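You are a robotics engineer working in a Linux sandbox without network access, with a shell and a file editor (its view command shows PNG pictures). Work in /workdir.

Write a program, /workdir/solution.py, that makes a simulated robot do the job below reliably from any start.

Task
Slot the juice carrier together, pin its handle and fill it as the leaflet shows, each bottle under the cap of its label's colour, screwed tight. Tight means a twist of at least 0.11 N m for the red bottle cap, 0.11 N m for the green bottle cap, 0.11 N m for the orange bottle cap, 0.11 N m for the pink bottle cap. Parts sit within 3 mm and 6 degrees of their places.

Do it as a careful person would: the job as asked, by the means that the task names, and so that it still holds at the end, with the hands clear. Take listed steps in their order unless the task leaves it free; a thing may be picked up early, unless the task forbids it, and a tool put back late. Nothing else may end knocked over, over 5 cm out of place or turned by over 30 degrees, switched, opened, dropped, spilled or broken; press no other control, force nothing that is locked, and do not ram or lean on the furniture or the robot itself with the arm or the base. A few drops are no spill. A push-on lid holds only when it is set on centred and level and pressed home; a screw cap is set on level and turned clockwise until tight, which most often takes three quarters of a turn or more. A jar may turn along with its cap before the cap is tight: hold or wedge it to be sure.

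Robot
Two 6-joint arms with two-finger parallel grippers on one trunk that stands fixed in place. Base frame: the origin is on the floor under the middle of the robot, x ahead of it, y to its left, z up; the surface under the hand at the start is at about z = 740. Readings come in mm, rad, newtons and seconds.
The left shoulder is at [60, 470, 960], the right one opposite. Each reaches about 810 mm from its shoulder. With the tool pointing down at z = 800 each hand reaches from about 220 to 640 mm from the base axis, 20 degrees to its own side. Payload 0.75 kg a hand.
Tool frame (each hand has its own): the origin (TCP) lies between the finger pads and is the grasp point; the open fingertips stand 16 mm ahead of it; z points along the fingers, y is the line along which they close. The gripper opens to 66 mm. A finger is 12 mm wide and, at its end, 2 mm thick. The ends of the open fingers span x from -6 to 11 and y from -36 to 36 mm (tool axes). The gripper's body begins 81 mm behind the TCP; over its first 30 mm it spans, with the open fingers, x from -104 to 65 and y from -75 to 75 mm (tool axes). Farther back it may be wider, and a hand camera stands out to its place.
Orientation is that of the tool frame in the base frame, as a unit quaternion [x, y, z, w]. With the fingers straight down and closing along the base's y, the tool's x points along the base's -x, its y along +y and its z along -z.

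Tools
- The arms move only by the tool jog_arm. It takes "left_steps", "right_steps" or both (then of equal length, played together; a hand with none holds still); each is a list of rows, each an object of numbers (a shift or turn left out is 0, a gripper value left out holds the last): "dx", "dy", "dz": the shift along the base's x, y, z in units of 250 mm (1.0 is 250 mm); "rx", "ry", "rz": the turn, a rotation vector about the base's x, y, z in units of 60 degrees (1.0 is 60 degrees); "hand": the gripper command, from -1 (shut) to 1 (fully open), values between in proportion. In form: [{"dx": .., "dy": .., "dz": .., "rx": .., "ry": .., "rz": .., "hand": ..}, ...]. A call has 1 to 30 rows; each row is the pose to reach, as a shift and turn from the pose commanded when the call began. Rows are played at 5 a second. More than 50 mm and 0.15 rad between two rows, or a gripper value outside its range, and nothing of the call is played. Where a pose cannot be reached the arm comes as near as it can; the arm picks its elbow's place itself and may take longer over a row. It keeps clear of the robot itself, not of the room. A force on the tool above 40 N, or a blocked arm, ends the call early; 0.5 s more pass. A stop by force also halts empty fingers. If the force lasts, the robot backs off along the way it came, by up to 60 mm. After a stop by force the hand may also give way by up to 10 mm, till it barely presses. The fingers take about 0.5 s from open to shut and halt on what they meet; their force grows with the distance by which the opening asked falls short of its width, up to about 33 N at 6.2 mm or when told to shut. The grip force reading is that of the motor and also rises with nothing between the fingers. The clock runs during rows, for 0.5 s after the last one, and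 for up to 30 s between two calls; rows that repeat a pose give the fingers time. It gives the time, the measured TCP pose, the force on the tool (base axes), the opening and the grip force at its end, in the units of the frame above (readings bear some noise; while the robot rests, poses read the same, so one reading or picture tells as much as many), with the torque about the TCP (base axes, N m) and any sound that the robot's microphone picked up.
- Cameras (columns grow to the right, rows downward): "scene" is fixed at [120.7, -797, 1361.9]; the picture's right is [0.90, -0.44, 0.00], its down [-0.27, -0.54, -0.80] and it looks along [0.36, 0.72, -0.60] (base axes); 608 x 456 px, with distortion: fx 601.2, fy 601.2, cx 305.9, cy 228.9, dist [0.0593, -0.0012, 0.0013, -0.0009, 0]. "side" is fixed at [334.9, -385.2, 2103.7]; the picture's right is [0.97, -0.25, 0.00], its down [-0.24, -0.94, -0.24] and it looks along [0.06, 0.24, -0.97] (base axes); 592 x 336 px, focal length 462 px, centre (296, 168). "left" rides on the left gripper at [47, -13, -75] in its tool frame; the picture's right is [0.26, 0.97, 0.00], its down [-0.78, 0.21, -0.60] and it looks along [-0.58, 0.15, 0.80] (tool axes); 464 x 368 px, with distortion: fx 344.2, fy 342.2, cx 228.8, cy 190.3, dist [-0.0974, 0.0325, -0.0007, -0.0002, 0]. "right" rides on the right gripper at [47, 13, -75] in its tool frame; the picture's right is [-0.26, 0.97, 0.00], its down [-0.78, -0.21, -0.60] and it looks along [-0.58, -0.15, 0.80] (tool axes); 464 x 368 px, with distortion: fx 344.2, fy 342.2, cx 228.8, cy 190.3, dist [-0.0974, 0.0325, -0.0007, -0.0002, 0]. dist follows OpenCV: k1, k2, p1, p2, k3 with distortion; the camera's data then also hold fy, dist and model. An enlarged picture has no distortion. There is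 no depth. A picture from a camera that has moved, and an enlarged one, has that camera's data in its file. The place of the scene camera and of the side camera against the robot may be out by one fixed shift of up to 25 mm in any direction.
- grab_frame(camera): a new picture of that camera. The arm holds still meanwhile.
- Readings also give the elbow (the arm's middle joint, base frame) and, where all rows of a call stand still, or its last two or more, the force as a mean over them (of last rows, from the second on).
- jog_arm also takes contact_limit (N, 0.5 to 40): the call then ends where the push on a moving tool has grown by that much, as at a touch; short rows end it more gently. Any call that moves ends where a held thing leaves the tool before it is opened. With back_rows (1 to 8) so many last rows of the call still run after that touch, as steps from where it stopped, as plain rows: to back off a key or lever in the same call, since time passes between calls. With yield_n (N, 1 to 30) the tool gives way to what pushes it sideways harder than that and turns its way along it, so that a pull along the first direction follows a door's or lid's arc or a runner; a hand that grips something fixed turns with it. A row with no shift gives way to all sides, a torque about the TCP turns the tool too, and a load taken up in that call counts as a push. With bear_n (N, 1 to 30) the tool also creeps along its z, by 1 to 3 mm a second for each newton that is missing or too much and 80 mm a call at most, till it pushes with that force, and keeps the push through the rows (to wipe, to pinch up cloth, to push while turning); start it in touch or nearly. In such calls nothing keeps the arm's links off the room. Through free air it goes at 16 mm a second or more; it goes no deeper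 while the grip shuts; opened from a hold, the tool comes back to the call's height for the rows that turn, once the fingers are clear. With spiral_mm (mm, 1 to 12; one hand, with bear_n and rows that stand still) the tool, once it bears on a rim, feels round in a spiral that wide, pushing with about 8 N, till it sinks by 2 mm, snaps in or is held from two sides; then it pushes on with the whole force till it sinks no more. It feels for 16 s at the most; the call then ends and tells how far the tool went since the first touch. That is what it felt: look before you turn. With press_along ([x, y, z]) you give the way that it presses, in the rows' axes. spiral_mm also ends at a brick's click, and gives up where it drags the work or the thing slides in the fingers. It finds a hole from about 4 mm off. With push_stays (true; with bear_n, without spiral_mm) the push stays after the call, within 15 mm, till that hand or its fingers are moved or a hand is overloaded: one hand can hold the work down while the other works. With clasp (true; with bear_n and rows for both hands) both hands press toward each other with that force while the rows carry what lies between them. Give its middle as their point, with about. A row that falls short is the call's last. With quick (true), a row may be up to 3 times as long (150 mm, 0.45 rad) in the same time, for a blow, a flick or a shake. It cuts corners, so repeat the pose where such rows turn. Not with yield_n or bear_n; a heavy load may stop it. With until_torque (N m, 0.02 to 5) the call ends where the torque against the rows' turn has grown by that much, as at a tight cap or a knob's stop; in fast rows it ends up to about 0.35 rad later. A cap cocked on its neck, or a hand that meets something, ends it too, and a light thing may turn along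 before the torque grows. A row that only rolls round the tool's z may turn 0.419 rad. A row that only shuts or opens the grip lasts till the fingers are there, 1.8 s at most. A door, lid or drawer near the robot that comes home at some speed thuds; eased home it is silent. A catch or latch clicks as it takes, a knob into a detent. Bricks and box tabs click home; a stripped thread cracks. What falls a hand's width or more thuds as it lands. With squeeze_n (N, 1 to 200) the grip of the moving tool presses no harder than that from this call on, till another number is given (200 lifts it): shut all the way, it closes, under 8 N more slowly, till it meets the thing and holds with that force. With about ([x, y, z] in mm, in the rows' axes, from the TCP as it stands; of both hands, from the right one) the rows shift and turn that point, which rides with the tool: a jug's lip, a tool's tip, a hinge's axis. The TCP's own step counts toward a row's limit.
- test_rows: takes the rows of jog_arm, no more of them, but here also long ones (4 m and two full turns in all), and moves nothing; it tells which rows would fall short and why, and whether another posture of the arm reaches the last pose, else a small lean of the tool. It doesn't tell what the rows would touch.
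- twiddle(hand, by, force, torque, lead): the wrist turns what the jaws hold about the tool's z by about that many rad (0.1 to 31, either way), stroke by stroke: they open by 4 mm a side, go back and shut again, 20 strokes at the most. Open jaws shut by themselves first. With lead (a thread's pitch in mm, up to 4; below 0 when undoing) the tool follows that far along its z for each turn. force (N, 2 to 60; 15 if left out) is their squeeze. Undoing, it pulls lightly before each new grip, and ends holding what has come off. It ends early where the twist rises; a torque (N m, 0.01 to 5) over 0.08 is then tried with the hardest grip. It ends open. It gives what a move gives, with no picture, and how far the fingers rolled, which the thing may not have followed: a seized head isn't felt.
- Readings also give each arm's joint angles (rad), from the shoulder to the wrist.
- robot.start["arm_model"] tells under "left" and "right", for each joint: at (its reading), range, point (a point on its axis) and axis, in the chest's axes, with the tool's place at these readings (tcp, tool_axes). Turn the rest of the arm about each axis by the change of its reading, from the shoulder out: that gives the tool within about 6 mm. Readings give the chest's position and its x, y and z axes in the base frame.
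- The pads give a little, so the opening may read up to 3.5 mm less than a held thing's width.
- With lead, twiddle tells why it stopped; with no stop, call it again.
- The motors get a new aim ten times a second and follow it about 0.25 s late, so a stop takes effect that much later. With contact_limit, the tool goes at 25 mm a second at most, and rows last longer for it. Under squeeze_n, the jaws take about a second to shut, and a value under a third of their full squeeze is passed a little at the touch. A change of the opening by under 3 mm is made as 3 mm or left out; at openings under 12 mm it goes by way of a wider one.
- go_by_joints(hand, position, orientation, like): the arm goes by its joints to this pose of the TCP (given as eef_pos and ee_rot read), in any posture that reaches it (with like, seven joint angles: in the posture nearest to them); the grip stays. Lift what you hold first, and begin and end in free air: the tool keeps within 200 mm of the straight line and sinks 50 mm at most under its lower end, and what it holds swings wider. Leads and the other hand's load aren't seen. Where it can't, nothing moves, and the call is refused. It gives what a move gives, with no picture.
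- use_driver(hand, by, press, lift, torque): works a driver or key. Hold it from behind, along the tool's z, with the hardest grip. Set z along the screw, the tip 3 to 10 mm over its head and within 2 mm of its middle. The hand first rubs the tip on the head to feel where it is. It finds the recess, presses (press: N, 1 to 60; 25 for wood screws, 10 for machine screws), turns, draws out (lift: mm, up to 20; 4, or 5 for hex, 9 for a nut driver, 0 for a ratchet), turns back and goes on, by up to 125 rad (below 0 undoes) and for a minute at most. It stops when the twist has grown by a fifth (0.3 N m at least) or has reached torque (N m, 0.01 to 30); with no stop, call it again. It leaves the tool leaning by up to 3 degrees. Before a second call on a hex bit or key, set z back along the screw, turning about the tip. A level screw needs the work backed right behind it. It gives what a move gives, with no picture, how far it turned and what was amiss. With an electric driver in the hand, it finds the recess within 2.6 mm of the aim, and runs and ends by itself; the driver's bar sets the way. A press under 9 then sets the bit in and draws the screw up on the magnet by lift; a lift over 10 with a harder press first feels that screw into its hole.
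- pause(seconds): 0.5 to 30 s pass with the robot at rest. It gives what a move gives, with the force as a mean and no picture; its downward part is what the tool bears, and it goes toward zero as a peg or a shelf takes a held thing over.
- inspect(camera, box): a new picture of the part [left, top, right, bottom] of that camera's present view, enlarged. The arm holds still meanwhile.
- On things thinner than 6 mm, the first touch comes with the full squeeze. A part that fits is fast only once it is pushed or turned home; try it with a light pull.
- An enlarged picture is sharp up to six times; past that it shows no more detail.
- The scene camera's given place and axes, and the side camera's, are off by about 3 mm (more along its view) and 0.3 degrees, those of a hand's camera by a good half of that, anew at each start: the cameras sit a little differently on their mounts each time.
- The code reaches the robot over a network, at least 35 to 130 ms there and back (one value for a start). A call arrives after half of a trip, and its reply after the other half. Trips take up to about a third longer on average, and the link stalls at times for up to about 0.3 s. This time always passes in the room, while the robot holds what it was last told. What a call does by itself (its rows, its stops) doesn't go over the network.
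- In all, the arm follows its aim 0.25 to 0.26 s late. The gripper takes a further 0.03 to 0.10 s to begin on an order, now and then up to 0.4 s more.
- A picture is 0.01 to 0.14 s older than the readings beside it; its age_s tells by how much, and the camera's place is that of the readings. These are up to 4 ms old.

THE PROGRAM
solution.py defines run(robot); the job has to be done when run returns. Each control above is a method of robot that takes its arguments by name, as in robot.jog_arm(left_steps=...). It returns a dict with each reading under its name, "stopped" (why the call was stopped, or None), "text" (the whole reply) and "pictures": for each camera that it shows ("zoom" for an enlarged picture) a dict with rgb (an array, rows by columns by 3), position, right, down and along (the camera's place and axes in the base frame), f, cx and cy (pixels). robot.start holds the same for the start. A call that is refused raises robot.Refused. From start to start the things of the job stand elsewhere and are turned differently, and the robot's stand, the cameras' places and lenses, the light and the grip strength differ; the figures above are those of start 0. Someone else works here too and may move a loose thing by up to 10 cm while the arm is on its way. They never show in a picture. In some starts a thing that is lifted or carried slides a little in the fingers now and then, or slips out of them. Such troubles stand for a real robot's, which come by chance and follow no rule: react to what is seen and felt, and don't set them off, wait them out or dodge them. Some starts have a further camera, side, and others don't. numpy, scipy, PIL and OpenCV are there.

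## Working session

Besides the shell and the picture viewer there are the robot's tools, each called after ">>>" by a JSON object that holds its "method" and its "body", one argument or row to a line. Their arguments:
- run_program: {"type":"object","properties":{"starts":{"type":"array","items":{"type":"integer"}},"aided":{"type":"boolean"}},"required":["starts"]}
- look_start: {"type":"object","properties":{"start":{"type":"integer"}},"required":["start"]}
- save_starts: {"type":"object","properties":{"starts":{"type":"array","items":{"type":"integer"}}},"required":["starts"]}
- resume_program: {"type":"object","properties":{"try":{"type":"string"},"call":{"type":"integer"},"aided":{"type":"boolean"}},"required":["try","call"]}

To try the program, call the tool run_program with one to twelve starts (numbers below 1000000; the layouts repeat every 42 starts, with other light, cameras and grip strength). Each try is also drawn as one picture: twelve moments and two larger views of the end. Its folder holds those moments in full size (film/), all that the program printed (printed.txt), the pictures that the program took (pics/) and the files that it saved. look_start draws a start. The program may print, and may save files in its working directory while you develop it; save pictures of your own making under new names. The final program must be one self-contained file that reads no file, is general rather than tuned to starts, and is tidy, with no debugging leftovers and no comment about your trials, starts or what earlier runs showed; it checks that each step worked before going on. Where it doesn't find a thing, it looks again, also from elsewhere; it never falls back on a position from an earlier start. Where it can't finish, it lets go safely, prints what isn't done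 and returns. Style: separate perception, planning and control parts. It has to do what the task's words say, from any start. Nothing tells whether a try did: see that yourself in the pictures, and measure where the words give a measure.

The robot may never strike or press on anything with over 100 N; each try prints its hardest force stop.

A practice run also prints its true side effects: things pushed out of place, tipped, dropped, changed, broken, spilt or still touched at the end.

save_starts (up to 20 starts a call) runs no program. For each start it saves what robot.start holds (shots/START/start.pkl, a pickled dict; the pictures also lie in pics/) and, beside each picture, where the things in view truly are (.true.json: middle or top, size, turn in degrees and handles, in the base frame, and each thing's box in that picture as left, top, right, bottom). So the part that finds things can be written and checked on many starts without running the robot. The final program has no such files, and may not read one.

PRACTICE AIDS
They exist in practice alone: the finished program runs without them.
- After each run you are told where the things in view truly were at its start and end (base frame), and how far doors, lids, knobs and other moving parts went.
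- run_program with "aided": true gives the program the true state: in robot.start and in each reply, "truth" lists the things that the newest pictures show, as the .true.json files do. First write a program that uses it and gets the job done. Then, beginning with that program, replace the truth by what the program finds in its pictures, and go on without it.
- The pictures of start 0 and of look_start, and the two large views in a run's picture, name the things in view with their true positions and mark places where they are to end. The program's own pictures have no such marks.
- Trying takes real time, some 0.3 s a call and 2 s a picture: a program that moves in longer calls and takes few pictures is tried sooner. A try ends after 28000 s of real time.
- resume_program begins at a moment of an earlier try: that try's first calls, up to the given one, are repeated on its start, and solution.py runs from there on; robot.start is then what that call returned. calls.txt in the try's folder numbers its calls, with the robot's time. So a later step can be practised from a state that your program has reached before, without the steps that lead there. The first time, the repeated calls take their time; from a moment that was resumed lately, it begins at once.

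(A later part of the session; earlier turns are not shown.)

```bash
cd /workdir && wc -l src/*.py && cat src/a_geometry.py && cat t21.py
```

```text
   204 src/a_geometry.py
   312 src/b_models.py
   326 src/c_vision.py
   280 src/d_find.py
   704 src/e_plan.py
   251 src/f_control.py
   518 src/g_skills.py
   474 src/h_job.py
    96 src/z_dev.py
  3165 total
"""Builds the juice carrier, pins its handle, fills it and screws the caps on.

Parts of this file: geometry, models, perception, planning, control, the job.
Lengths are in mm, angles in rad, forces in N.  A pose is a 4 x 4 matrix.
"""
import collections
import copy
import itertools

import cv2
import numpy as np
from scipy.spatial import ConvexHull
from scipy.spatial.transform import Rotation

# ======================================================================== geometry

X, Y, Z = np.eye(3)
DEG = np.pi / 180
TABLE = 740.0
SIDES = {'left': -1, 'right': 1}
OTHER = {'left': 'right', 'right': 'left'}


def unit(v):
    return v / (np.linalg.norm(v, axis=-1, keepdims=True) + 1e-12)


def wrap(angle, period=2 * np.pi):
    return (angle + period / 2) % period - period / 2


def rot(v):
    """Rotation matrix of a rotation vector."""
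    return cv2.Rodrigues(np.asarray(v, float))[0]


def rotvec(R):
    return Rotation.from_matrix(R).as_rotvec()


def pose(R, p):
    T = np.eye(4)
    T[:3, :3], T[:3, 3] = R, p
    return T


def shift(*p):
    return pose(np.eye(3), np.ravel(p))


def spin(v):
    return pose(rot(v), 0)


def flat(x, y, yaw=0.0, z=TABLE):
    return pose(rot(Z * yaw), [x, y, z])


def inv(T):
    return pose(T[:3, :3].T, -T[:3, :3].T @ T[:3, 3])


def apply(T, points):
    return np.asarray(points) @ T[:3, :3].T + T[:3, 3]


def twist(x):
    return pose(rot(x[3:]), x[:3])


def untwist(T):
    return np.r_[T[:3, 3], rotvec(T[:3, :3])]


def yaw_of(T):
    return np.arctan2(T[1, 0], T[0, 0])


def lean_of(T):
    return np.arccos(np.clip(T[2, 2], -1, 1))


def gap(A, B):
    return np.linalg.norm(A[:3, 3] - B[:3, 3])


def alike(A, B, mm, degrees):
    return gap(A, B) < mm and abs(yaw_of(inv(A) @ B)) < degrees * DEG


def between(A, B, t):
    R = rot(t * rotvec(B[:3, :3] @ A[:3, :3].T)) @ A[:3, :3]
    return pose(R, A[:3, 3] + t * (B[:3, 3] - A[:3, 3]))


DOWN = spin(Y * np.pi)


def pointing(azimuth, tilt, roll=0.0):
    """Tool turned from straight down so that it points out towards an azimuth."""
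    return spin(Z * azimuth) @ spin(-Y * tilt) @ DOWN @ spin(Z * roll)


class Chain:
    """Kinematics and weight of one arm, from the joint angles as they are read.

    Its errors are the offsets of the six joints, a twist of its foot and a twist of its camera.
    """

    UPPER = np.array([59.55, 0, 300])
    FORE = 300.0
    HAND = 199.8
    LOW = np.array([-1.9, -1.5, 0.5, -2.4, 0.28, -2.95])      # the range that plans keep to
    HIGH = np.array([1.9, 1.15, 2.8, 2.4, 2.1, 2.95])

    def __init__(self, side, errors=np.zeros(18)):
        self.sign = s = SIDES[side]
        self.offsets = errors[:6]
        self.foot = shift(60, -470 * s, 960) @ twist(errors[6:12])
        self.shoulder = self.foot[:3, 3]
        along = unit(np.array([-.5762, -.1531 * s, .8028]))
        down = unit(np.cross(along, [-.2564 * s, .9666, 0]))
        self.mount = pose(np.c_[np.cross(down, along), down, along], [47, 12.6 * s, -76.55]) @ twist(errors[12:])

    def links(self, q):
        """Points on the joint axes, the axes, and the tool's pose."""
        s, q = self.sign, q + self.offsets
        waist = self.foot[:3, :3] @ rot(Z * s * q[0])
        elbow = self.shoulder + waist @ rot(Y * q[1]) @ self.UPPER
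        fore = waist @ rot(Y * (q[1] + q[2]))
        wrist = elbow + fore[:, 2] * self.FORE
        rolled = fore @ rot(Z * s * q[3])
        R = rolled @ rot(Y * q[4]) @ rot(Z * s * q[5])
        points = np.array([self.shoulder, self.shoulder, elbow, wrist, wrist, wrist])
        axes = np.array([s * waist[:, 2], waist[:, 1], waist[:, 1], s * fore[:, 2], rolled[:, 1], s * R[:, 2]])
        return points, axes, pose(R, wrist + R[:, 2] * self.HAND)

    def tool(self, q):
        return self.links(q)[2]

    def jacobian(self, q, point=None):
        points, axes, T = self.links(q)
        return np.c_[np.cross(axes, (T[:3, 3] if point is None else point) - points), axes].T

    def weight(self, q):
        """Joint torques (N m) from the arm's own weight."""
        points, axes, T = self.links(q)
        shoulder, elbow, wrist = points[1:4]
        masses = [(1, .79, .3 * shoulder + .7 * elbow), (2, .32, .65 * elbow + .35 * wrist),
                  (3, .41, .15 * elbow + .85 * wrist), (4, .115, wrist + T[:3, 2] * 40),
                  (5, .7, wrist + T[:3, 2] * 110 - T[:3, 0] * 10)]
        levers = np.cross(axes, Z)
        return sum((np.arange(6) <= last) * mass * 9.81e-3 * ((centre - points) * levers).sum(1)
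                   for last, mass, centre in masses)

    def solve(self, T):
        """Joint angles for one tool pose or an array of them; NaN beyond the arm's length."""
        s, a, b = self.sign, np.linalg.norm(self.UPPER), self.FORE
        T = inv(self.foot) @ T
        x, y, z = np.moveaxis(T[..., :3, 3] - T[..., :3, 2] * self.HAND, -1, 0)
        azimuth, slope, d = np.arctan2(y, x), np.arctan2(np.hypot(x, y), z), np.sqrt(x * x + y * y + z * z)
        with np.errstate(invalid='ignore'):
            upper = slope - np.arccos((a * a + d * d - b * b) / (2 * a * d))
            fore = slope + np.arccos((b * b + d * d - a * a) / (2 * b * d))
        upper = upper - np.arctan2(self.UPPER[0], self.UPPER[2])
        ca, sa, cf, sf = (v[..., None] for v in (np.cos(azimuth), np.sin(azimuth), np.cos(fore), np.sin(fore)))
        outward, across = ca * T[..., 0, :3] + sa * T[..., 1, :3], ca * T[..., 1, :3] - sa * T[..., 0, :3]
        under, along = cf * outward - sf * T[..., 2, :3], sf * outward + cf * T[..., 2, :3]
        q = [s * azimuth, upper, fore - upper, s * np.arctan2(across[..., 2], under[..., 2]),
             np.arccos(along[..., 2].clip(-1, 1)), s * np.arctan2(along[..., 1], -along[..., 0])]
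        return np.stack(q, -1) - self.offsets

    def strain(self, T):
        """Nought for a tool pose that is reached with ease, one at the end of the range, infinite beyond."""
        q = self.solve(T)
        room = np.nan_to_num(np.minimum(q - self.LOW, self.HIGH - q), nan=-1)
        return np.where(room.min(-1) > 0, np.exp(-room / .2).sum(-1), np.inf)

    def forearm(self, T):
        """Points along the axis of the forearm, for an array of tool poses."""
        q = self.solve(T) + self.offsets
        azimuth, slope = self.sign * q[..., 0], q[..., 1] + q[..., 2]
        along = np.stack([np.sin(slope) * np.cos(azimuth), np.sin(slope) * np.sin(azimuth), np.cos(slope)], -1)
        wrist = T[..., :3, 3] - T[..., :3, 2] * self.HAND
        return wrist - np.multiply.outer(np.arange(40, self.FORE, 40), along @ self.foot[:3, :3].T)

    def joints_read(self, reply, side):
        """Joint angles from a reply, sharpened by its finer reading of the tool's pose."""
        q = np.array(reply[side + '_joint angles'])[[0, 1, 3, 4, 5, 6]]
        T = self.tool(q)
        R = Rotation.from_quat(reply[side + '_ee_rot']).as_matrix()
        miss = np.r_[reply[side + '_eef_pos'] - T[:3, 3], rotvec(R @ T[:3, :3].T)]
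        trust = 1 / np.repeat([.12, .0015], 3)
        J = self.jacobian(q) * trust[:, None]
        return q + np.linalg.solve(J.T @ J + np.eye(6) / .00065 ** 2, J.T @ (miss * trust))

    def looking_at(self, target, azimuth, tilt, distance, roll=0.0):
        """Tool pose that brings a point into the part of the picture above the fingers."""
        T = pointing(azimuth, tilt, roll)
        sight = self.mount[:3, :3] @ unit(np.array([0, -.26, 1]))
        return shift(target - T[:3, :3] @ (self.mount[:3, 3] + distance * sight)) @ T


NOMINAL = {side: Chain(side) for side in SIDES}
import sys,os,json,glob;sys.path[:0]=['/workdir/src']
from z_dev import *
def truth(s):
    out={}
    for f in glob.glob(f'shots/{s}/pics/*.true.json'):
        d=json.load(open(f));d=d if isinstance(d,list) else d.get('things') or list(d.values())[0]
        for t in d: out[(t['name'],tuple(t['centre']))]=t
    return list(out.values())
if __name__=='__main__':
  print(truth(0)[0])
  for s in range(32):
    row=[]
    for t in truth(s):
        kind='pin' if 'pin' in t['name'] else 'cap' if 'cap' in t['name'] else 'bottle' if 'bottle' in t['name'] else None
        if not kind: continue
        T=flat(*t['centre'][:2],t['yaw']*DEG,TABLE+8*(kind=='pin'))
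        if kind=='pin': T=T@shift(-13.5,0,0)
        th=Thing(kind,T);sc=Scene([Thing('floor',flat(0,0)),th],200,500).only([th,Thing('stand',flat(0,0))])
        e=ease(sc,NOMINAL,th);r=min(np.hypot(*(c.shoulder-T[:3,3])[:2]) for c in NOMINAL.values())
        if e>2.2: row.append('%s(%d,%d) r%d e%.1f'%(kind,*T[:2,3],r,e))
    print(s,len(truth(s)),*row)
```

```bash
cd /workdir && cat src/e_plan.py
```

```text
from d_find import *
# ======================================================================== planning

PAD = 2.0               # tool x of the middle of the finger pads
TIP = 16.0              # tool z of the fingertips
APPROACH = 45.0         # length of the last straight stretch to a grasp
ROOM = 5.0              # what the hand keeps between itself and loose things
BLOCKED = 4.0           # cost of having to move a loose thing out of the way
FOREARM = 38.0          # radius of the forearm
THICKNESS = {'cross': 6, 'side': 6, 'handle': 6, 'pin': 16, 'bottle': 26, 'cap': 30}


class Scene:
    """What stands on the table, as last seen."""

    def __init__(self, things, front, left):
        self.things, self.front, self.left = things, front, left
        # Only as far as the things of the job stand is the table known to be bare.
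        self.right = min(thing.T[1, 3] for thing in things if thing.kind not in ('stranger', 'leaflet')) - 20
        self.carrier = things[0]
        self.cargo, self.pinned = [], []

    def only(self, things):
        """The same table with other things on it."""
        scene = copy.copy(self)
        scene.things = things
        return scene

    def all(self, *kinds):
        return [thing for thing in self.things if thing.kind in kinds]

    def fixed(self, but=()):
        return solids([thing for thing in self.things if not thing.loose], but)

    def loose(self, but=()):
        return [thing for thing in self.things if thing.loose and thing not in but]

    def solids(self, but=()):
        return solids(self.things, but)

    def move_carrier(self, T):
        for thing in self.cargo:
            thing.T = T @ inv(self.carrier.T) @ thing.T
        self.carrier.T = T

    def move(self, thing, T):
        if thing is self.carrier:
            self.move_carrier(T)
        thing.T = T

    def load(self, thing):
        """Notes that a thing is now in the carrier and goes where that goes."""
        thing.loose = False
        self.cargo.append(thing)

    def unload(self, thing):
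        thing.loose = thing.kind in LOOSE
        self.cargo = [other for other in self.cargo if other is not thing]

    def build_in(self, thing, place):
        """Makes a thing that is home a part of the carrier."""
        self.things.remove(thing)
        self.cargo.remove(thing)
        self.carrier.shape = self.carrier.shape.plus(thing.shape, place)

    def pins_left(self):
        return [pin for pin in self.all('pin') if pin not in self.pinned]

    def first(self, kind, colour=None):
        return next(thing for thing in self.things if (thing.kind, thing.colour) == (kind, colour))


def clearance(parts, poses, obstacles, enough=20.0):
    """Least distance from obstacles of solids that ride at each of the poses, up to enough."""
    shape, poses = poses.shape[:-2], poses.reshape(-1, 4, 4)
    R, p = poses[:, :3, :3], poses[:, :3, 3]
    least = np.full(len(poses), float(enough))
    for part in parts:
        centres = R @ part.centre + p
        for obstacle in obstacles:
            near = np.flatnonzero((obstacle.distance(centres) < part.radius + enough) & (least > -3))
            if not len(near):
                continue
            normals = obstacle.planes[:, :3] @ R[near]
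            offsets = (p[near] @ obstacle.planes[:, :3].T + obstacle.planes[:, 3])[..., None]
            close = (normals @ part.corners.T + offsets).min(2).max(1) < least[near]
            near, normals, offsets = near[close], normals[close], offsets[close]
            edges = (normals @ part.points.T + offsets).max(1).min(1) - part.growth
            corners = part.distance((obstacle.corners - p[near, None]) @ R[near]).min(1) - obstacle.growth
            least[near] = np.minimum(least[near], np.minimum(edges, corners))
    return least.reshape(shape)


def height_of(parts, poses):
    """How far the lowest corner of the solids is above the table."""
    return np.min([(poses[..., 2, :3] @ part.corners.T).min(-1) - part.growth for part in parts], 0) \
        + poses[..., 2, 3] - TABLE


def risk(chain, poses, width, fixed, loose):
    """Cost of having the gripper at each pose: strain, narrow gaps, and loose things in the way."""
    parts = gripper(width)
    cost = np.where(height_of(parts, poses) > 1, chain.strain(poses), np.inf)
    ok = np.isfinite(cost)
    room, elbow_room = clearance(parts, poses[ok], fixed, 12), clearance(parts, poses[ok], loose, 15)
    forearm = chain.forearm(poses[ok])
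    low = forearm[..., 2].min(0) < TABLE + DECK + HANDLE_TOP + FOREARM + 10
    for hull in fixed if low.any() else []:
        room[low] = np.minimum(room[low], hull.distance(forearm[:, low]).min(0) - FOREARM)
    cost[ok] += np.where(room > -1, 2 * np.exp(-room / 2.5), np.inf)
    cost[ok] += BLOCKED * np.exp((ROOM - elbow_room).clip(None, 0) / 2.5)
    return cost


def in_the_way(sweeps, things):
    """The things that the hand comes too near to; a sweep is an opening of the fingers and a row of tool poses."""
    return [thing for thing in things
            if any(clearance(gripper(width), poses, thing.hulls(), ROOM).min() < ROOM for width, poses in sweeps)]


def swept_by(sweeps):
    return [hull.moved(T) for width, poses in sweeps for hull in gripper(width) for T in poses[::max(2, len(poses) // 4)]]


def grip_at(point, tilt, flip, beyond, azimuth=0.0):
    """Tool pose, in a thing's frame, with the pads on a point and the fingertips somewhat beyond it."""
    return shift(point) @ pointing(azimuth, tilt * DEG, flip * np.pi) @ shift(-PAD, 0, beyond - TIP)


def grips(kind):
    """The ways to hold a kind of thing, and their costs.

    The fingers close along the thing's y.  A pin that cannot be reached so is taken by its ends.
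    """
    points, tilts, beyond = {
        'cross': ([(s, 0, WALL - 9) for s in (-26, 26)], (0, 10, 20, 30, 40), 9),
        'side': ([(s, 0, WALL - 7) for s in (-32, -25, -18)], (0, 15, 25, 30, 35, 40), 7),
        'handle': ([(s, 0, HANDLE_TOP - 9) for s in (-22, 0)], (0, 15, 30, 45), 12),
        'pin': ([(0, 0, 2)], (-30, -15, 0, 15, 30, 40, 50, -40, -50), 5),
        'bottle': ([(0, 0, BOTTLE_TOP - 7)], (0, 12, 20, 28, 36, 45, 55, 65), 6),
        'cap': ([(0, 0, 10)], (0, 12, 20, 28, 36, 41, 46, 50), 5)}[kind]
    options = list(itertools.product(points, tilts, (0, 1)))
    holds = [grip_at(point, tilt, flip, beyond) for point, tilt, flip in options]
    costs = [(tilt / 42) ** 2 + (point[0] / 70) ** 2 + .15 * flip for point, tilt, flip in options]
    if kind == 'pin':
        for way, (tilt, flip) in itertools.product((-1, 1), ((28, 0), (40, 0), (50, 1))):
            holds.append(grip_at((PIN_SHAFT / 2, 0, 2), tilt, flip, beyond, way * np.pi / 2))
            costs.append(1.2 + (tilt / 42) ** 2)
    return np.array(holds), np.array(costs)


def span_of(kind, grip):
    """How far apart a thing keeps the fingers in a grip."""
    return PIN_HEAD + PIN_SHAFT if kind == 'pin' and abs(grip[0, 1]) > .7 else THICKNESS[kind]


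def likenesses(kind):
    """The turns about its upright axis that leave a thing the same."""
    count = 16 if kind in ROUND else 1 if kind == 'pin' else 2
    return np.array([spin(Z * 2 * np.pi * k / count) for k in range(count)])


class Berth:
    """Where a thing is to go and the way there.

    Stations are (distance, pose of the thing against its goal), from the goal outward.
    The thing may be let go at the first few of them.  Nearer than the mouth, it may touch.
    """

    def __init__(self, goals, stations, stops=1, mouth=0.0, costs=0.0):
        self.goals, self.costs = np.reshape(goals, (-1, 4, 4)), np.ravel(costs)
        self.distances, self.offsets = np.array([d for d, _ in stations]), np.array([T for _, T in stations])
        self.stops, self.mouth = stops, mouth
        self.grips = None           # the only grips that will do, where it matters

    @staticmethod
    def from_above(goals, heights, **options):
        return Berth(goals, [(height, shift(0, 0, height)) for height in heights], **options)

    def offset(self, distance):
        k = np.clip(np.searchsorted(self.distances, distance) - 1, 0, len(self.distances) - 2)
        near, far = self.distances[k:k + 2]
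        return between(self.offsets[k], self.offsets[k + 1], (distance - near) / (far - near))


def berth_for(kind, host, place):
    """The berth of a part at its place in the carrier, or of a cap on its bottle; these keep off the handle."""
    goal = host @ place
    if kind == 'pin':
        goal = goal @ shift(-PIN_SHORT, 0, 0) @ rolled(place, PIN_ROLL)
        berth = Berth(goal, [(d, shift(-d, 0, 0)) for d in (0, 7, 14, 23)], mouth=PIN_SHAFT - PIN_SHORT)
        berth.grips = PIN_GRIP[None], np.zeros(1)
        return berth
    mouth = 8 if kind in ('cross', 'cap') else WALL
    if kind in ROUND:
        stations = [(height, shift(0, 0, height)) for height in (0, mouth / 2, mouth, mouth + 8)]
        return Berth(goal, stations + [(mouth + 20, shift(-12, 0, mouth + 20))], mouth=mouth)
    heights = {'side': (0, 6, 12, 17, 30, 45)}.get(kind, (0, mouth / 2, mouth)) + (mouth + 13,)
    return Berth.from_above(goal, heights, stops=4 if kind == 'side' else 1, mouth=mouth)


Transfer = collections.namedtuple('Transfer', 'cost side grip likeness opening lean goal turn short sweeps')


def approaches(kind, span):
    """Openings of the fingers round a thing, leans of the hand, and their costs.

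    A lean, which is a rotation vector, keeps the hand off the thing's neighbours or lets it reach farther.
    """
    plain = [(span + play, np.zeros(3), cost) for play, cost in ((16, 0), (10, .15), (6, .4))]
    leans = {'side': [(12, 6 * X, .7)],
             'pin': [(28, 12 * X, .8), (28, 24 * X, 1.4), (32, 15 * Z, .7), (34, 30 * Z, 1.2)]}.get(kind, [])
    return plain + [(width, way * lean * DEG, cost) for width, lean, cost in leans for way in (-1, 1) if width > span]


def leaning(kind, lean):
    """A lean of the hand about the upper edge of a side board, or about a pin's head."""
    if kind == 'pin':
        return shift(0, 0, 7 * abs(lean[0])) @ spin(lean)
    return shift(0, 0, WALL - 10) @ spin(lean) @ shift(0, 0, 10 - WALL)


def pick_path(tools):
    return np.array([tools @ shift(0, 0, -back) for back in (0, 15, 30, APPROACH)] + [shift(0, 0, 25) @ tools])


def pick_costs(scene, chain, thing, holds):
    """For each likeness of a thing and each grip: the cost of taking it, and the approach for that."""
    frames = (thing.T @ likenesses(thing.kind))[:, None]
    fixed, loose = scene.fixed([thing]), solids(scene.loose([thing]))
    spans = np.array([span_of(thing.kind, hold) for hold in holds])
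    least, ways = np.zeros((len(frames), len(holds))), np.zeros((len(frames), len(holds)), int)
    for span in set(spans):
        costs = [risk(chain, pick_path(frames @ leaning(thing.kind, lean) @ holds[spans == span]), width, fixed, loose)
                 .max(0) + extra for width, lean, extra in approaches(thing.kind, span)]
        least[:, spans == span], ways[:, spans == span] = np.min(costs, 0), np.argmin(costs, 0)
    return least, ways


def ease(scene, chains, thing):
    """The least cost of taking a thing."""
    holds, costs = grips(thing.kind)
    return min((pick_costs(scene, chain, thing, holds)[0] + costs).min() for chain in chains.values())


def plan_transfer(scene, chains, thing, berth, held=None):
    """The best way to take a thing to a berth in one grip, which may be one that holds it already; or None."""
    holds, hold_costs = berth.grips or grips(thing.kind) if held is None else (held[None], np.zeros(1))
    turns = likenesses(thing.kind)
    stations = (berth.goals[:, None] @ berth.offsets[:, None, None] @ turns).reshape(len(berth.offsets), -1, 4, 4)
    goal_costs = np.repeat(berth.costs + np.zeros(len(berth.goals)), len(turns))
    fixed, loose = scene.fixed([thing]), scene.loose([thing])
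    best = None
    for side, chain in chains.items():
        picks, ways = pick_costs(scene, chain, thing, holds) if held is None else np.zeros((2, 1, 1), int)
        for g in np.argsort(picks.min(0) + hold_costs):
            k = picks[:, g].argmin()
            if not picks[k, g] + hold_costs[g] < (best.cost if best else np.inf):
                break
            path, span = stations @ holds[g], span_of(thing.kind, holds[g])
            carrying, release = risk(chain, path, span, fixed, solids(loose)), span + 6
            costs = np.maximum(np.maximum.accumulate(carrying[::-1])[::-1][:berth.stops],
                               risk(chain, pick_path(path[:berth.stops])[:3], release, fixed, solids(loose)).max(0))
            costs = costs + .05 * berth.distances[:berth.stops, None] + goal_costs
            stop, j = np.unravel_index(costs.argmin(), costs.shape)
            cost = picks[k, g] + hold_costs[g] + costs[stop, j]
            if cost < (best.cost if best else np.inf):
                opening, lean, _ = approaches(thing.kind, span)[ways[k, g]]
                tool = thing.T @ turns[k] @ leaning(thing.kind, lean) @ holds[g]
                sweeps = [(opening, pick_path(tool)), (release, path[stop:, j]), (release, pick_path(path[stop, j]))]
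                best = Transfer(cost, side, holds[g], turns[k], opening, lean, berth.goals[j // len(turns)],
                                turns[j % len(turns)], berth.distances[stop], sweeps)
    return best


def plan_parking(scene, chains, thing, takers, keep_out=(), sweeps=(), grip=None, count=10):
    """A berth on free parts of the table from where one of the takers can fetch a thing with ease."""
    is_pin = thing.kind == 'pin'
    places = grid((scene.front + 40, 700), (scene.right, scene.left - 45), 14, np.arange(12 if is_pin else 1) * np.pi / 6)
    poses = np.array([flat(*place, TABLE + 8 * is_pin) for place in places])
    middles = (poses @ [12 * is_pin, 0, 0, 1])[:, :3]
    room = np.full(len(places), np.inf)
    for hulls, spare in [(keep_out, 10)] + [(other.hulls(), 18) for other in scene.things if other is not thing]:
        for hull in hulls:
            tall = 18 * (hull.corners[:, 2].max() > TABLE + 45) + 10 * (thing.kind == 'bottle')
            for z in (10, 45):
                room = np.minimum(room, hull.distance(middles * [1, 1, 0] + (TABLE + z) * Z) - 20 - spare - tall)
    for hull in swept_by(sweeps):
        for z in np.arange(10, thing.shape.corners[:, 2].max() + 15, 20):
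            room = np.minimum(room, hull.distance(middles * [1, 1, 0] + (TABLE + z) * Z) - 38)
    places, poses, middles, room = (values[room > 0] for values in (places, poses, middles, room))
    holds, turns = grips(thing.kind)[0], likenesses(thing.kind)[::2]
    fixed, loose = scene.fixed([thing]) + list(keep_out), solids(scene.loose([thing]))
    givers = [(chain, holds[np.isfinite(pick_costs(scene, chain, thing, holds)[0]).any(0)]) for chain in chains.values()]
    giving = np.min([chain.strain(poses[:, None, None] @ turns[::2, None] @ usable[::3]).min((1, 2), initial=np.inf)
                     for chain, usable in givers], 0)
< truncated lines 297-439 >
...ching(scene, chains, side, thing):
    """Cost of getting a thing into one hand, to which the other one may have to pass it."""
    grip = PIN_GRIP if thing.kind == 'pin' else grips(thing.kind)[0][6]
    tools = pick_path(thing.T @ likenesses(thing.kind) @ grip)
    if not thing.loose or np.isfinite(chains[side].strain(tools).max(0)).any():
        return 0.0
    return .8 if plan_parking(scene, chains, thing, [side], grip=grip, count=1) else 3.0


def path_options(paths, _, costs):
    return [(side, path[[0, -2]], cost - costs.min()) for side in SIDES for path, cost in zip(paths, costs)]


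def pin_options(scene, chains, place):
    """The three jobs at a pin: starting it, squeezing it home, and rolling it square."""
    berth = berth_for('pin', np.eye(4), place)
    jobs = [[(side, berth.goals[0] @ berth.offsets[[0, -1]] @ PIN_GRIP,
              min(fetching(scene, chains, side, pin) for pin in scene.pins_left())) for side in SIDES]]
    return jobs + [path_options(*squeeze_paths(place)), path_options(*square_paths(place))]


def cell_options(scene, chains, colour):
    """The job at a cell: the ends of a stroke on its cap."""
    options = []
    for side in chains:
        handed = sum(fetching(scene, chains, side, scene.first(kind, colour)) for kind in ROUND)
        for tilt, flip in itertools.product((22, 34), (0, 1)):
            ends = [CELLS[colour] @ flat(0, 0, yaw * DEG, CAP_SET + up) @ rim_grip(tilt, flip)
                    for yaw, up in ((-24, 0), (24, 0), (0, 60))]
            options.append((side, np.array(ends), handed + (tilt - 22) / 25 + .2 * flip))
    return options


def jobs_ahead(scene, chains):
    """What is left to do at the carrier, in groups of jobs that are done at one site."""
    boards, groups = scene.all(*BOARDS), []
    if boards:
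        things, jobs = [thing for thing in scene.things if not thing.loose], []
        for board, (_, place) in zip(boards, BOARD_PLACES[-len(boards):]):
            if board not in scene.cargo:
                jobs.append(board_options(scene.only(things), chains, board, place))
            things.remove(board)
        groups.append(jobs)
    groups += [pin_options(scene, chains, place) for place in PIN_PLACES[len(scene.pinned):]]
    filling = [cell_options(scene, chains, colour) for colour in CELLS]
    return groups + [filling + [path_options(*square_paths(place)) for place in PIN_PLACES]]


def footprint(margin):
    return [block((-102 - margin, 102 + margin), (-68 - margin, 68 + margin), (0, 60), 12)]


def site_room(scene, sites):
    """Distance of the carrier at each site from the things that have to stay and from the table's edges."""
    corners = footprint(0)[0].corners @ sites[..., :3, :3].swapaxes(-1, -2) + sites[..., None, :3, 3]
    edges = np.minimum(corners[..., 0].min(-1) - scene.front, scene.left - corners[..., 1].max(-1))
    return np.minimum(edges, clearance(footprint(0), sites, solids(scene.all('rack', 'leaflet', 'stranger')), 30))


def crowding(scene, sites, margin):
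    """For each loose thing, at which sites it would be in the way."""
    return {thing: clearance(footprint(0), sites, thing.hulls(), 80) < (margin if thing.kind == 'bottle' else 10)
            for thing in scene.loose()}


def trapped(scene, chains, site):
    """The loose things that would be hard to take beside the finished carrier at a site."""
    bare = scene.only(scene.all('rack', 'leaflet', 'stranger', 'stand'))
    beside = scene.only(bare.things + [Thing('carrier', site)])
    near = [thing for thing in scene.loose() if clearance(footprint(0), site, thing.hulls(), 90) < 90
            or min(np.linalg.norm((thing.T[:3, 3] - chain.shoulder)[:2]) for chain in chains.values()) > 650]
    return [thing for thing in near if ease(beside, chains, thing) > ease(bare, chains, thing) + 1.2]


def rank_sites(scene, chains, now, later, margin, leave=False, count=8):
    """Some sites for the carrier, the best first; the present one is among them unless it has to be left.

    The jobs of now have to be within reach.  Each group of later jobs had better be, or it costs another move.
    """
    here = scene.carrier.T
    places = grid((scene.front + 75, 560), (-260, 200), 16, yaw_of(here) + np.arange(24) * 15 * DEG)
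    sites = np.array([flat(*place) for place in places])
    sites = np.concatenate([[here], sites[site_room(scene, sites) > 13]])
    costs = np.zeros(len(sites))
    for options in now:
        costs += job_cost(scene, chains, sites, options)
        sites, costs = sites[np.isfinite(costs)], costs[np.isfinite(costs)]
    for group in later:
        extra = np.minimum(sum(job_cost(scene, chains, sites, options) for options in group), 99)
        costs += np.minimum(extra - extra.min(initial=.6 * len(group)), 1.5)
    shifts = np.linalg.norm(sites[:, :3, 3] - here[:3, 3], axis=1)
    turns = np.abs(wrap(np.arctan2(sites[:, 1, 0], sites[:, 0, 0]) - yaw_of(here)))
    moves = 1.3 + shifts / 250 + turns / 1.5 + .7 * sum(crowding(scene, sites, margin).values())
    costs += np.where(shifts + turns > 1e-6, moves, 0)
    ranking = []
    for k in np.argsort(costs):
        if len(ranking) < count and not any(alike(sites[k], site, 30, 20) for site, _ in ranking + [(here, 0)] * leave):
            ranking.append((sites[k], costs[k]))
    stuck = {thing: .7 if np.isfinite(ease(scene, chains, thing)) else 5 for thing in scene.loose()}
    ranking.sort(key=lambda entry: entry[1] + sum(stuck[thing] for thing in trapped(scene, chains, entry[0])))
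    return [site for site, _ in ranking]


Drag = collections.namedtuple('Drag', 'cost side grip opening sites blockers sweeps')


def carrier_grips(scene):
    """Grips on the handle once that is in, or else on a fork: poses against the carrier, costs, and opening."""
    if scene.all('handle'):
        options = list(itertools.product((-FORK_X, FORK_X), range(4), (0, 20, 35, 48), (0, 1)))
        holds = np.array([grip_at((x, 0, FORK_TOP - 11), tilt, flip, 9, k * np.pi / 2) for x, k, tilt, flip in options])
        costs, width = np.array([(tilt / 50) ** 2 + .2 * (k % 2) + .15 * flip for _, k, tilt, flip in options]), 38
    else:
        holds, costs = grips('handle')
        holds, costs = np.concatenate(HANDLE_PLACE @ likenesses('handle')[:, None] @ holds), np.tile(costs, 2)
        width = 20
    room = clearance(gripper(width), pick_path(scene.carrier.T @ holds)[:4], solids([scene.carrier] + scene.cargo))
    return holds[room.min(0) > 1], costs[room.min(0) > 1], width


def drag_ways(here, site):
    """Ways over the table from one site to another, each as poses at most 12 mm and 6 degrees apart."""
    start = np.r_[here[:2, 3], yaw_of(here)]
    change = np.r_[site[:2, 3] - here[:2, 3], wrap(yaw_of(site) - yaw_of(here))]
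    detours = [(0, 0)] + [(r * np.cos(a), r * np.sin(a)) for r in (35, 70) for a in np.arange(8) * np.pi / 4]
    for (first, last), detour in itertools.product(((.5, .5), (0, 0), (1, 1), (.2, .8)), detours):
        vias = [start + np.r_[change[:2] * share + detour, change[2] * turned]
                for share, turned in ((first, .5 * (first == .5)), (last, 1 - .5 * (first == .5)))]
        corners = [start] + vias + [start + change]
        legs = [np.linspace(a, b, int(np.ceil(np.abs((b - a) / [9, 9, .1]).max())) + 1)[1:]
                for a, b in zip(corners, corners[1:])]
        yield np.array([flat(*place) for place in np.vstack([[start]] + legs)])


def plan_drag(scene, chains, site, margin):
    """A drag of the carrier to a site, or as far towards it as one grip goes; None where there is no way."""
    holds, hold_costs, width = carrier_grips(scene)
    ways = []
    for sites in drag_ways(scene.carrier.T, site):
        room = site_room(scene, sites)
        if (room > np.minimum(room[0] - 1 + np.arange(len(sites)), 9)).all():
            passing, ending = crowding(scene, sites, 14), crowding(scene, site, margin)
            blockers = [thing for thing in passing if passing[thing].any() or ending[thing]]
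            ways.append((len(sites) / 25 + .7 * len(blockers), sites, blockers))
    best = None
    fixed, loose = scene.fixed([scene.carrier] + scene.cargo), scene.loose()
    for way_cost, sites, blockers in sorted(ways, key=lambda way: way[0])[:4 * bool(len(holds))]:
        rest = [thing for thing in loose if thing not in blockers]
        for side, chain in chains.items():
            tools = sites[:, None] @ holds
            costs = risk(chain, tools, width, fixed, solids(rest))
            costs[0] = risk(chain, pick_path(tools[0]), width, fixed, solids(rest)).max(0)
            costs[1:][~(np.abs(np.diff(chain.solve(tools), axis=0)).max(-1) < .5)] = np.inf
            undone = 1 - np.arange(len(sites)) / max(len(sites) - 1, 1)
            costs = np.maximum.accumulate(costs) + hold_costs + way_cost + (2 * (undone > 0) + 6 * undone)[:, None]
            costs[:min(4, len(sites) - 1)] = np.inf
            end, g = np.unravel_index(costs.argmin(), costs.shape)
            if costs[end, g] < (best.cost if best else np.inf):
                sweeps = [(width, pick_path(tools[0, g])), (width, tools[:end + 1, g])]
                best = Drag(costs[end, g], side, holds[g], width, sites[:end + 1], blockers + in_the_way(sweeps, rest), sweeps)
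    return best


# ------------------------------------------------------------------------ routes and viewpoints

def raised(chain, q, height):
    """Joints along a straight way of the tool upward, and towards the shoulder if need be."""
    T = chain.tool(q)
    inward = unit((chain.shoulder - T[:3, 3]) * [1, 1, 0])
    shares = np.linspace(0, 1, height // 36 + 2)
    for back in (0, 20, 45, 80):
        tools = np.array([shift(share * (Z * height + inward * back)) @ T for share in shares])
        if np.isfinite(chain.strain(tools[-1])) and np.abs(chain.solve(tools) - q).max() < 1.2:
            return list(chain.solve(tools))
    return [q]


def joint_line(chain, a, b, step):
    """Joint angles from a (left out) to b, with the tool moving by about a step or less between them."""
    sweep = np.abs(b - a) @ [450, 450, 400, 150, 200, 100]
    tools = [chain.tool(q) for q in np.linspace(a, b, int(sweep / 150) + 2)]
    longest = max(max(gap(A, B), 260 * np.linalg.norm(untwist(inv(A) @ B)[3:])) for A, B in zip(tools, tools[1:]))
    return np.linspace(a, b, int(longest * (len(tools) - 1) / step) + 2)[1:]


def plan_route(chain, start, end, parts, obstacles, rest):
    """Corners, in joint angles, of a way that keeps the solids of the hand clear; None if there is none."""
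    lifts = [(0, 0), (30, 30), (70, 0), (0, 70), (70, 70), (130, 50), (50, 130), (130, 130), (200, 120), (120, 200)]
    ways = [(a, [], b) for a, b in lifts]
    ways += [(h, raised(chain, (start + end) / 2, 2 * h)[-1:], h) for h in (50, 110)]
    ways += [(h, [rest], h) for h in (0, 70, 150)]
    best, best_slack = None, -12
    for up, vias, down in ways:
        corners = [start]
        for q in raised(chain, start, up) + vias + raised(chain, end, down)[::-1]:
            if np.abs(q - corners[-1]).max() > 1e-6:
                corners.append(q)
        line = [start] + [q for a, b in zip(corners, corners[1:]) for q in joint_line(chain, a, b, 14)]
        poses = np.array([chain.tool(q) for q in line])
        room = np.minimum(clearance(parts, poses, obstacles, 22), height_of(parts, poses))
        travel = np.r_[0, np.cumsum(np.linalg.norm(np.diff(poses[:, :3, 3], axis=0), axis=1))]
        need = np.minimum(np.minimum(room[0] + .15 * travel, room[-1] + .15 * (travel[-1] - travel)) - 1.5, 20)
        slack = (room - need).min()
        if slack >= 0:
            return corners[1:]
        if slack > best_slack and room.min() > min(room[0], room[-1], 5) - 2:
            best, best_slack = corners[1:], slack
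    return best


def viewpoints(chain, target, distances, obstacles):
    """Tool poses, well within reach and clear of things, from which the hand's camera sees a point; their strain."""
    outward = np.arctan2(*(target - chain.shoulder)[1::-1])
    poses = np.array([chain.looking_at(target, outward + azimuth * DEG, tilt * DEG, distance, roll * DEG)
                      for azimuth in range(-100, 101, 20) for tilt in (-30, -12, 6, 24, 42)
                      for distance in distances for roll in (-45, 0, 45)])
    poses = poses[(chain.strain(poses) < .9) & (height_of(gripper(66), poses) > 45)]
    poses = poses[clearance(gripper(66), poses, obstacles, 35) >= 35]
    return poses, chain.strain(poses)


def plan_view(chain, target, points, radius, obstacles, sights=()):
    """The tool pose from which most of the points are seen, across the lines of sight that there are already."""
    poses, strain = viewpoints(chain, target, max(3.2 * radius, 200) * np.array([1, 1.35, 1.8]), obstacles)
    eyes = (poses @ chain.mount)[:, :3, 3]
    near = [hull for hull in obstacles if hull.distance(target) < 450]
    worth = np.exp(-.4 * strain) * np.linalg.norm(eyes - target, axis=1) ** -.4
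    for sight in sights:
        worth *= .25 + np.linalg.norm(np.cross(unit(target - eyes), sight), axis=1)
    best, best_worth = None, 0
    for k in np.argsort(-worth)[:120]:
        if worth[k] > best_worth:
            seen = worth[k] * np.mean(~hidden(points, eyes[k], near)) ** 1.5
            if seen > best_worth:
                best, best_worth = poses[k], seen
    return best


def plan_calibration(chain, target, count):
    """Joint angles, as unlike each other as can be, from which the hand's camera sees a point from well above."""
    poses, _ = viewpoints(chain, target, (290, 360, 430), [])
    poses = poses[(height_of(gripper(66), poses) > 185) & (poses[:, 0, 3] < 560)]
    joints, chosen = chain.solve(poses), []
    apart = -np.linalg.norm(joints - joints.mean(0), axis=1)
    while len(chosen) < min(count, len(joints)):
        chosen.append(joints[apart.argmax()])
        apart = np.min([np.linalg.norm((joints - q) * [2, 2, 1.5, 1, 1, .5], axis=1) for q in chosen], 0)
    return chosen


def takers_of(scene, chains, thing, berth):
    """The arms that reach a berth."""
    holds = (berth.grips or grips(thing.kind))[0]
    tools = (berth.goals[0] @ berth.offsets[[0, -1], None] @ likenesses(thing.kind))[:, :, None] @ holds
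    costs = {side: risk(chain, tools, THICKNESS[thing.kind], scene.fixed([thing]), []).max(0).min()
             for side, chain in chains.items()}
    return [side for side in chains if costs[side] < min(costs.values()) + 1]


def plan_rest(chain, eyes):
    """Joint angles of the folded arm that least hide the table from the fixed cameras."""
    points = np.c_[grid((250, 600), (-350, 300), 50)[:, :2], np.full(8 * 14, TABLE + 20)]
    postures = [np.array([waist, -.75, 2.26, 0, 1.41, 0]) for waist in (.4, 0, .8, -.5, 1.2, -1)]
    covered = [sum(hidden(points, eye, arm_solids(chain, q, 66)).sum() for eye in eyes) + 2 * k
               for k, q in enumerate(postures)]
    return postures[np.argmin(covered)]
```

```bash
cd /workdir && sed -n 295,442p src/e_plan.py
```

```text
    giving = np.min([chain.strain(poses[:, None, None] @ turns[::2, None] @ usable[::3]).min((1, 2), initial=np.inf)
                     for chain, usable in givers], 0)
    tools = poses[:, None] @ turns @ (holds[4] if grip is None else grip)
    taking = np.min([chains[side].strain(tools).min(1) for side in takers], 0)
    costs = giving + taking + np.exp(-room / 20) + np.linalg.norm(middles - thing.T[:3, 3], axis=1) / 600
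    rows = np.argsort(costs)[:min(400, np.isfinite(costs).sum())]
    costs[rows] += np.min([risk(chains[side], tools[rows], THICKNESS[thing.kind] + 10, fixed, loose).min(1)
                           for side in takers], 0) - taking[rows]
    found = peaks(places[rows], 1 / costs[rows], 0, 20, count)
    goals = [flat(*place, TABLE + 8 * is_pin) for place, _ in found]
    return goals and Berth.from_above(goals, (0, 15, 35), costs=[1 / score for _, score in found])


Reach = collections.namedtuple('Reach', 'cost side choice sweeps')


def plan_reach(scene, chains, paths, widths, costs, but=()):
    """The best of several ways, each a row of tool poses with the fingers that wide, and its arm; or None."""
    fixed, loose, best = scene.fixed(but), scene.loose(but), None
    for side, chain in chains.items():
        totals = costs + np.max([risk(chain, paths[:, k], width, fixed, solids(loose))
                                 for k, width in enumerate(widths)], 0)
        if totals.min() < (best.cost if best else np.inf):
            best = Reach(totals.min(), side, totals.argmin(), [(max(widths), paths[totals.argmin()])])
    return best


def tap_paths(board):
    """Ways to bring the shut fingertips down on the higher end of a board."""
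    x = 26 * np.sign(board.T[2, 0] + 1e-9) * (board.kind == 'cross' or abs(board.T[2, 0]) > DEG)
    top = apply(board.T, [x, 0, HANDLE_TOP if board.kind == 'handle' else WALL])
    options = list(itertools.product((-1, 1), (0, 15, 30), (0, 1)))
    tools = np.array([grip_at(top, tilt, flip, 0, yaw_of(board.T) + way * np.pi / 2) for way, tilt, flip in options])
    return (np.array([[shift(0, 0, height) @ tool for height in (40, 15, 0)] for tool in tools]),
            np.array([(tilt / 25) ** 2 for _, tilt, _ in options]))


# ------------------------------------------------------------------------ pins

PIN_SHORT = 13.0        # how far a pin still sticks out when the hand lets it go
PIN_ROLL = 19 * DEG     # the roll that keeps the fingers clear of the boards meanwhile
PIN_GRIP = grip_at((-2, 0, 3), 10, 0, 5)
PIN_SPAN = 2 * FORK_Y + PIN_HEAD        # over the fork and the head of a pin that is home
SQUEEZES = [(20, 0), (30, 0), (42, 0), (30, 1), (42, 1)]       # tilt and flip of the tool


def rolled(place, angle):
    """A roll of a pin that leans the hand on it away from the middle of the carrier."""
    return spin(X * np.sign(place[0, 3]) * angle)


def squeezing(place, choice, middle, above):
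    """Tool pose against the carrier with the fingers astride fork and pin, their tips above its axis."""
    tilt, flip = SQUEEZES[choice]
    return grip_at((place[0, 3], middle, PIN_Z), tilt, flip, -above, np.pi * (place[0, 3] > 0))


def squeeze_paths(place):
    """Ways to squeeze a pin home, against the carrier: paths, widths and costs."""
    paths = [[squeezing(place, choice, middle, above) for middle, above in ((-18, APPROACH), (-18, 20), (-18, 0), (-10, 4))]
             for choice in range(len(SQUEEZES))]
    return np.array(paths), (66, 66, 66, 52), np.array([(tilt / 45) ** 2 + .15 * flip for tilt, flip in SQUEEZES])


def square_paths(place):
    """The way to roll a pin that is home by its head, against the carrier: paths, widths and costs."""
    path = [place @ rolled(place, roll) @ grip_at((-2, 0, 5), 10, 0, 3) @ shift(0, 0, -back)
            for roll, back in ((PIN_ROLL, APPROACH), (PIN_ROLL, 15), (PIN_ROLL, 0), (2 * DEG, 0), (2 * DEG, 20))]
    return np.array([path]), (24, 24, 24, 17, 17), np.zeros(1)


# ------------------------------------------------------------------------ caps

Stroke = collections.namedtuple('Stroke', 'cost side rim top start sweep')
CAP_SET = BOTTLE_TOP - 8        # height of a cap's rim above its bottle's foot when it is set on
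CAP_DOWN = BOTTLE_TOP - 10.5    # and when it is screwed down
THREAD = 2.75 / (2 * np.pi)     # mm that it sinks per rad
RIM_OPENING, TOP_OPENING = 37.0, 22.0


def rim_grip(tilt, flip):
    return grip_at((0, 0, 8), tilt, flip, 8)


def top_grip(tilt, flip):
    """The lower corners of the fingertips on a cap's top."""
    return grip_at((4, 0, CAP_TOP + 6 * np.sin(tilt * DEG)), tilt, flip, 0)


def rocked(grip, angle):
    """A grip on a cap's top with its left fingertip raised and its right one lowered."""
    return shift(0, 0, CAP_TOP) @ spin(X * angle) @ shift(0, 0, -CAP_TOP) @ grip


def plan_strokes(scene, chains, bottle, cap):
    """The grips and the clockwise sweep with which a cap is best screwed down in its cell, or None."""
    step = 5 * DEG
    yaws = np.arange(72) * -step
    frames = np.array([flat(*bottle.T[:2, 3], yaw, bottle.T[2, 3] + CAP_DOWN) for yaw in yaws])
    fixed, loose = scene.fixed([bottle, cap]), solids(scene.loose([bottle, cap]))
    best = None
    for side, tilt, flip in itertools.product(chains, (16, 22, 28, 34), (0, 1)):
        tools = frames @ rim_grip(tilt, flip)
        costs = np.maximum(risk(chains[side], tools, RIM_OPENING, fixed, loose),
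                           chains[side].strain(tools @ shift(0, 0, -APPROACH)))
        rolls = chains[side].solve(tools)[:, 5]
        for length in range(4, 15):
            windows = (np.arange(72)[:, None] + np.arange(length + 1)) % 72
            total = costs[windows].max(1) + 12 / length + (tilt / 35) ** 2 + .2 * flip
            total[~(np.ptp(rolls[windows], axis=1) < 2.5)] = np.inf
            if total.min() < (best.cost if best else np.inf):
                best = Stroke(total.min(), side, rim_grip(tilt, flip), top_grip(tilt, flip), yaws[total.argmin()],
                              length * step)
    return best


# ------------------------------------------------------------------------ where to work

def job_cost(scene, chains, sites, options):
    """For each site, the least cost of a job; an option is (side, tool poses against the carrier, cost)."""
    best = np.full(len(sites), np.inf)
    corners = np.vstack([hull.corners for hull in PALM])
    walls = [thing.hulls()[0] for thing in scene.all('stand', 'leaflet')]
    for side, tools, cost in sorted(options, key=lambda option: option[2]):
        rows = np.flatnonzero(best > cost + .05)
        costs = cost + chains[side].strain(sites[rows, None] @ tools).max(1)
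        rows, costs = rows[costs < best[rows]], costs[costs < best[rows]]
        points = np.vstack([apply(T, corners) for T in tools]) @ sites[rows, :3, :3].swapaxes(1, 2)
        room = np.min([wall.distance(points + sites[rows, None, :3, 3]).min(1) for wall in walls], 0)
        best[rows] = np.minimum(best[rows], costs + np.where(room > 4, 2 * np.exp(-room / 8), np.inf))
    return best


def board_options(scene, chains, board, place):
    holds, costs = grips(board.kind)
    berth = berth_for(board.kind, np.eye(4), place)
    options = []
    for side, chain in chains.items():
        picks = pick_costs(scene, chain, board, holds)[0].min(0) + costs
        options += [(side, berth.goals[0] @ turn @ berth.offsets[[0, -1]] @ holds[g], picks[g] - picks.min())
                    for g in np.argsort(picks)[:10] if np.isfinite(picks[g]) for turn in likenesses(board.kind)]
    return options


def fetching(scene, chains, side, thing):
    """Cost of getting a thing into one hand, to which the other one may have to pass it."""
    grip = PIN_GRIP if thing.kind == 'pin' else grips(thing.kind)[0][6]
    tools = pick_path(thing.T @ likenesses(thing.kind) @ grip)
```

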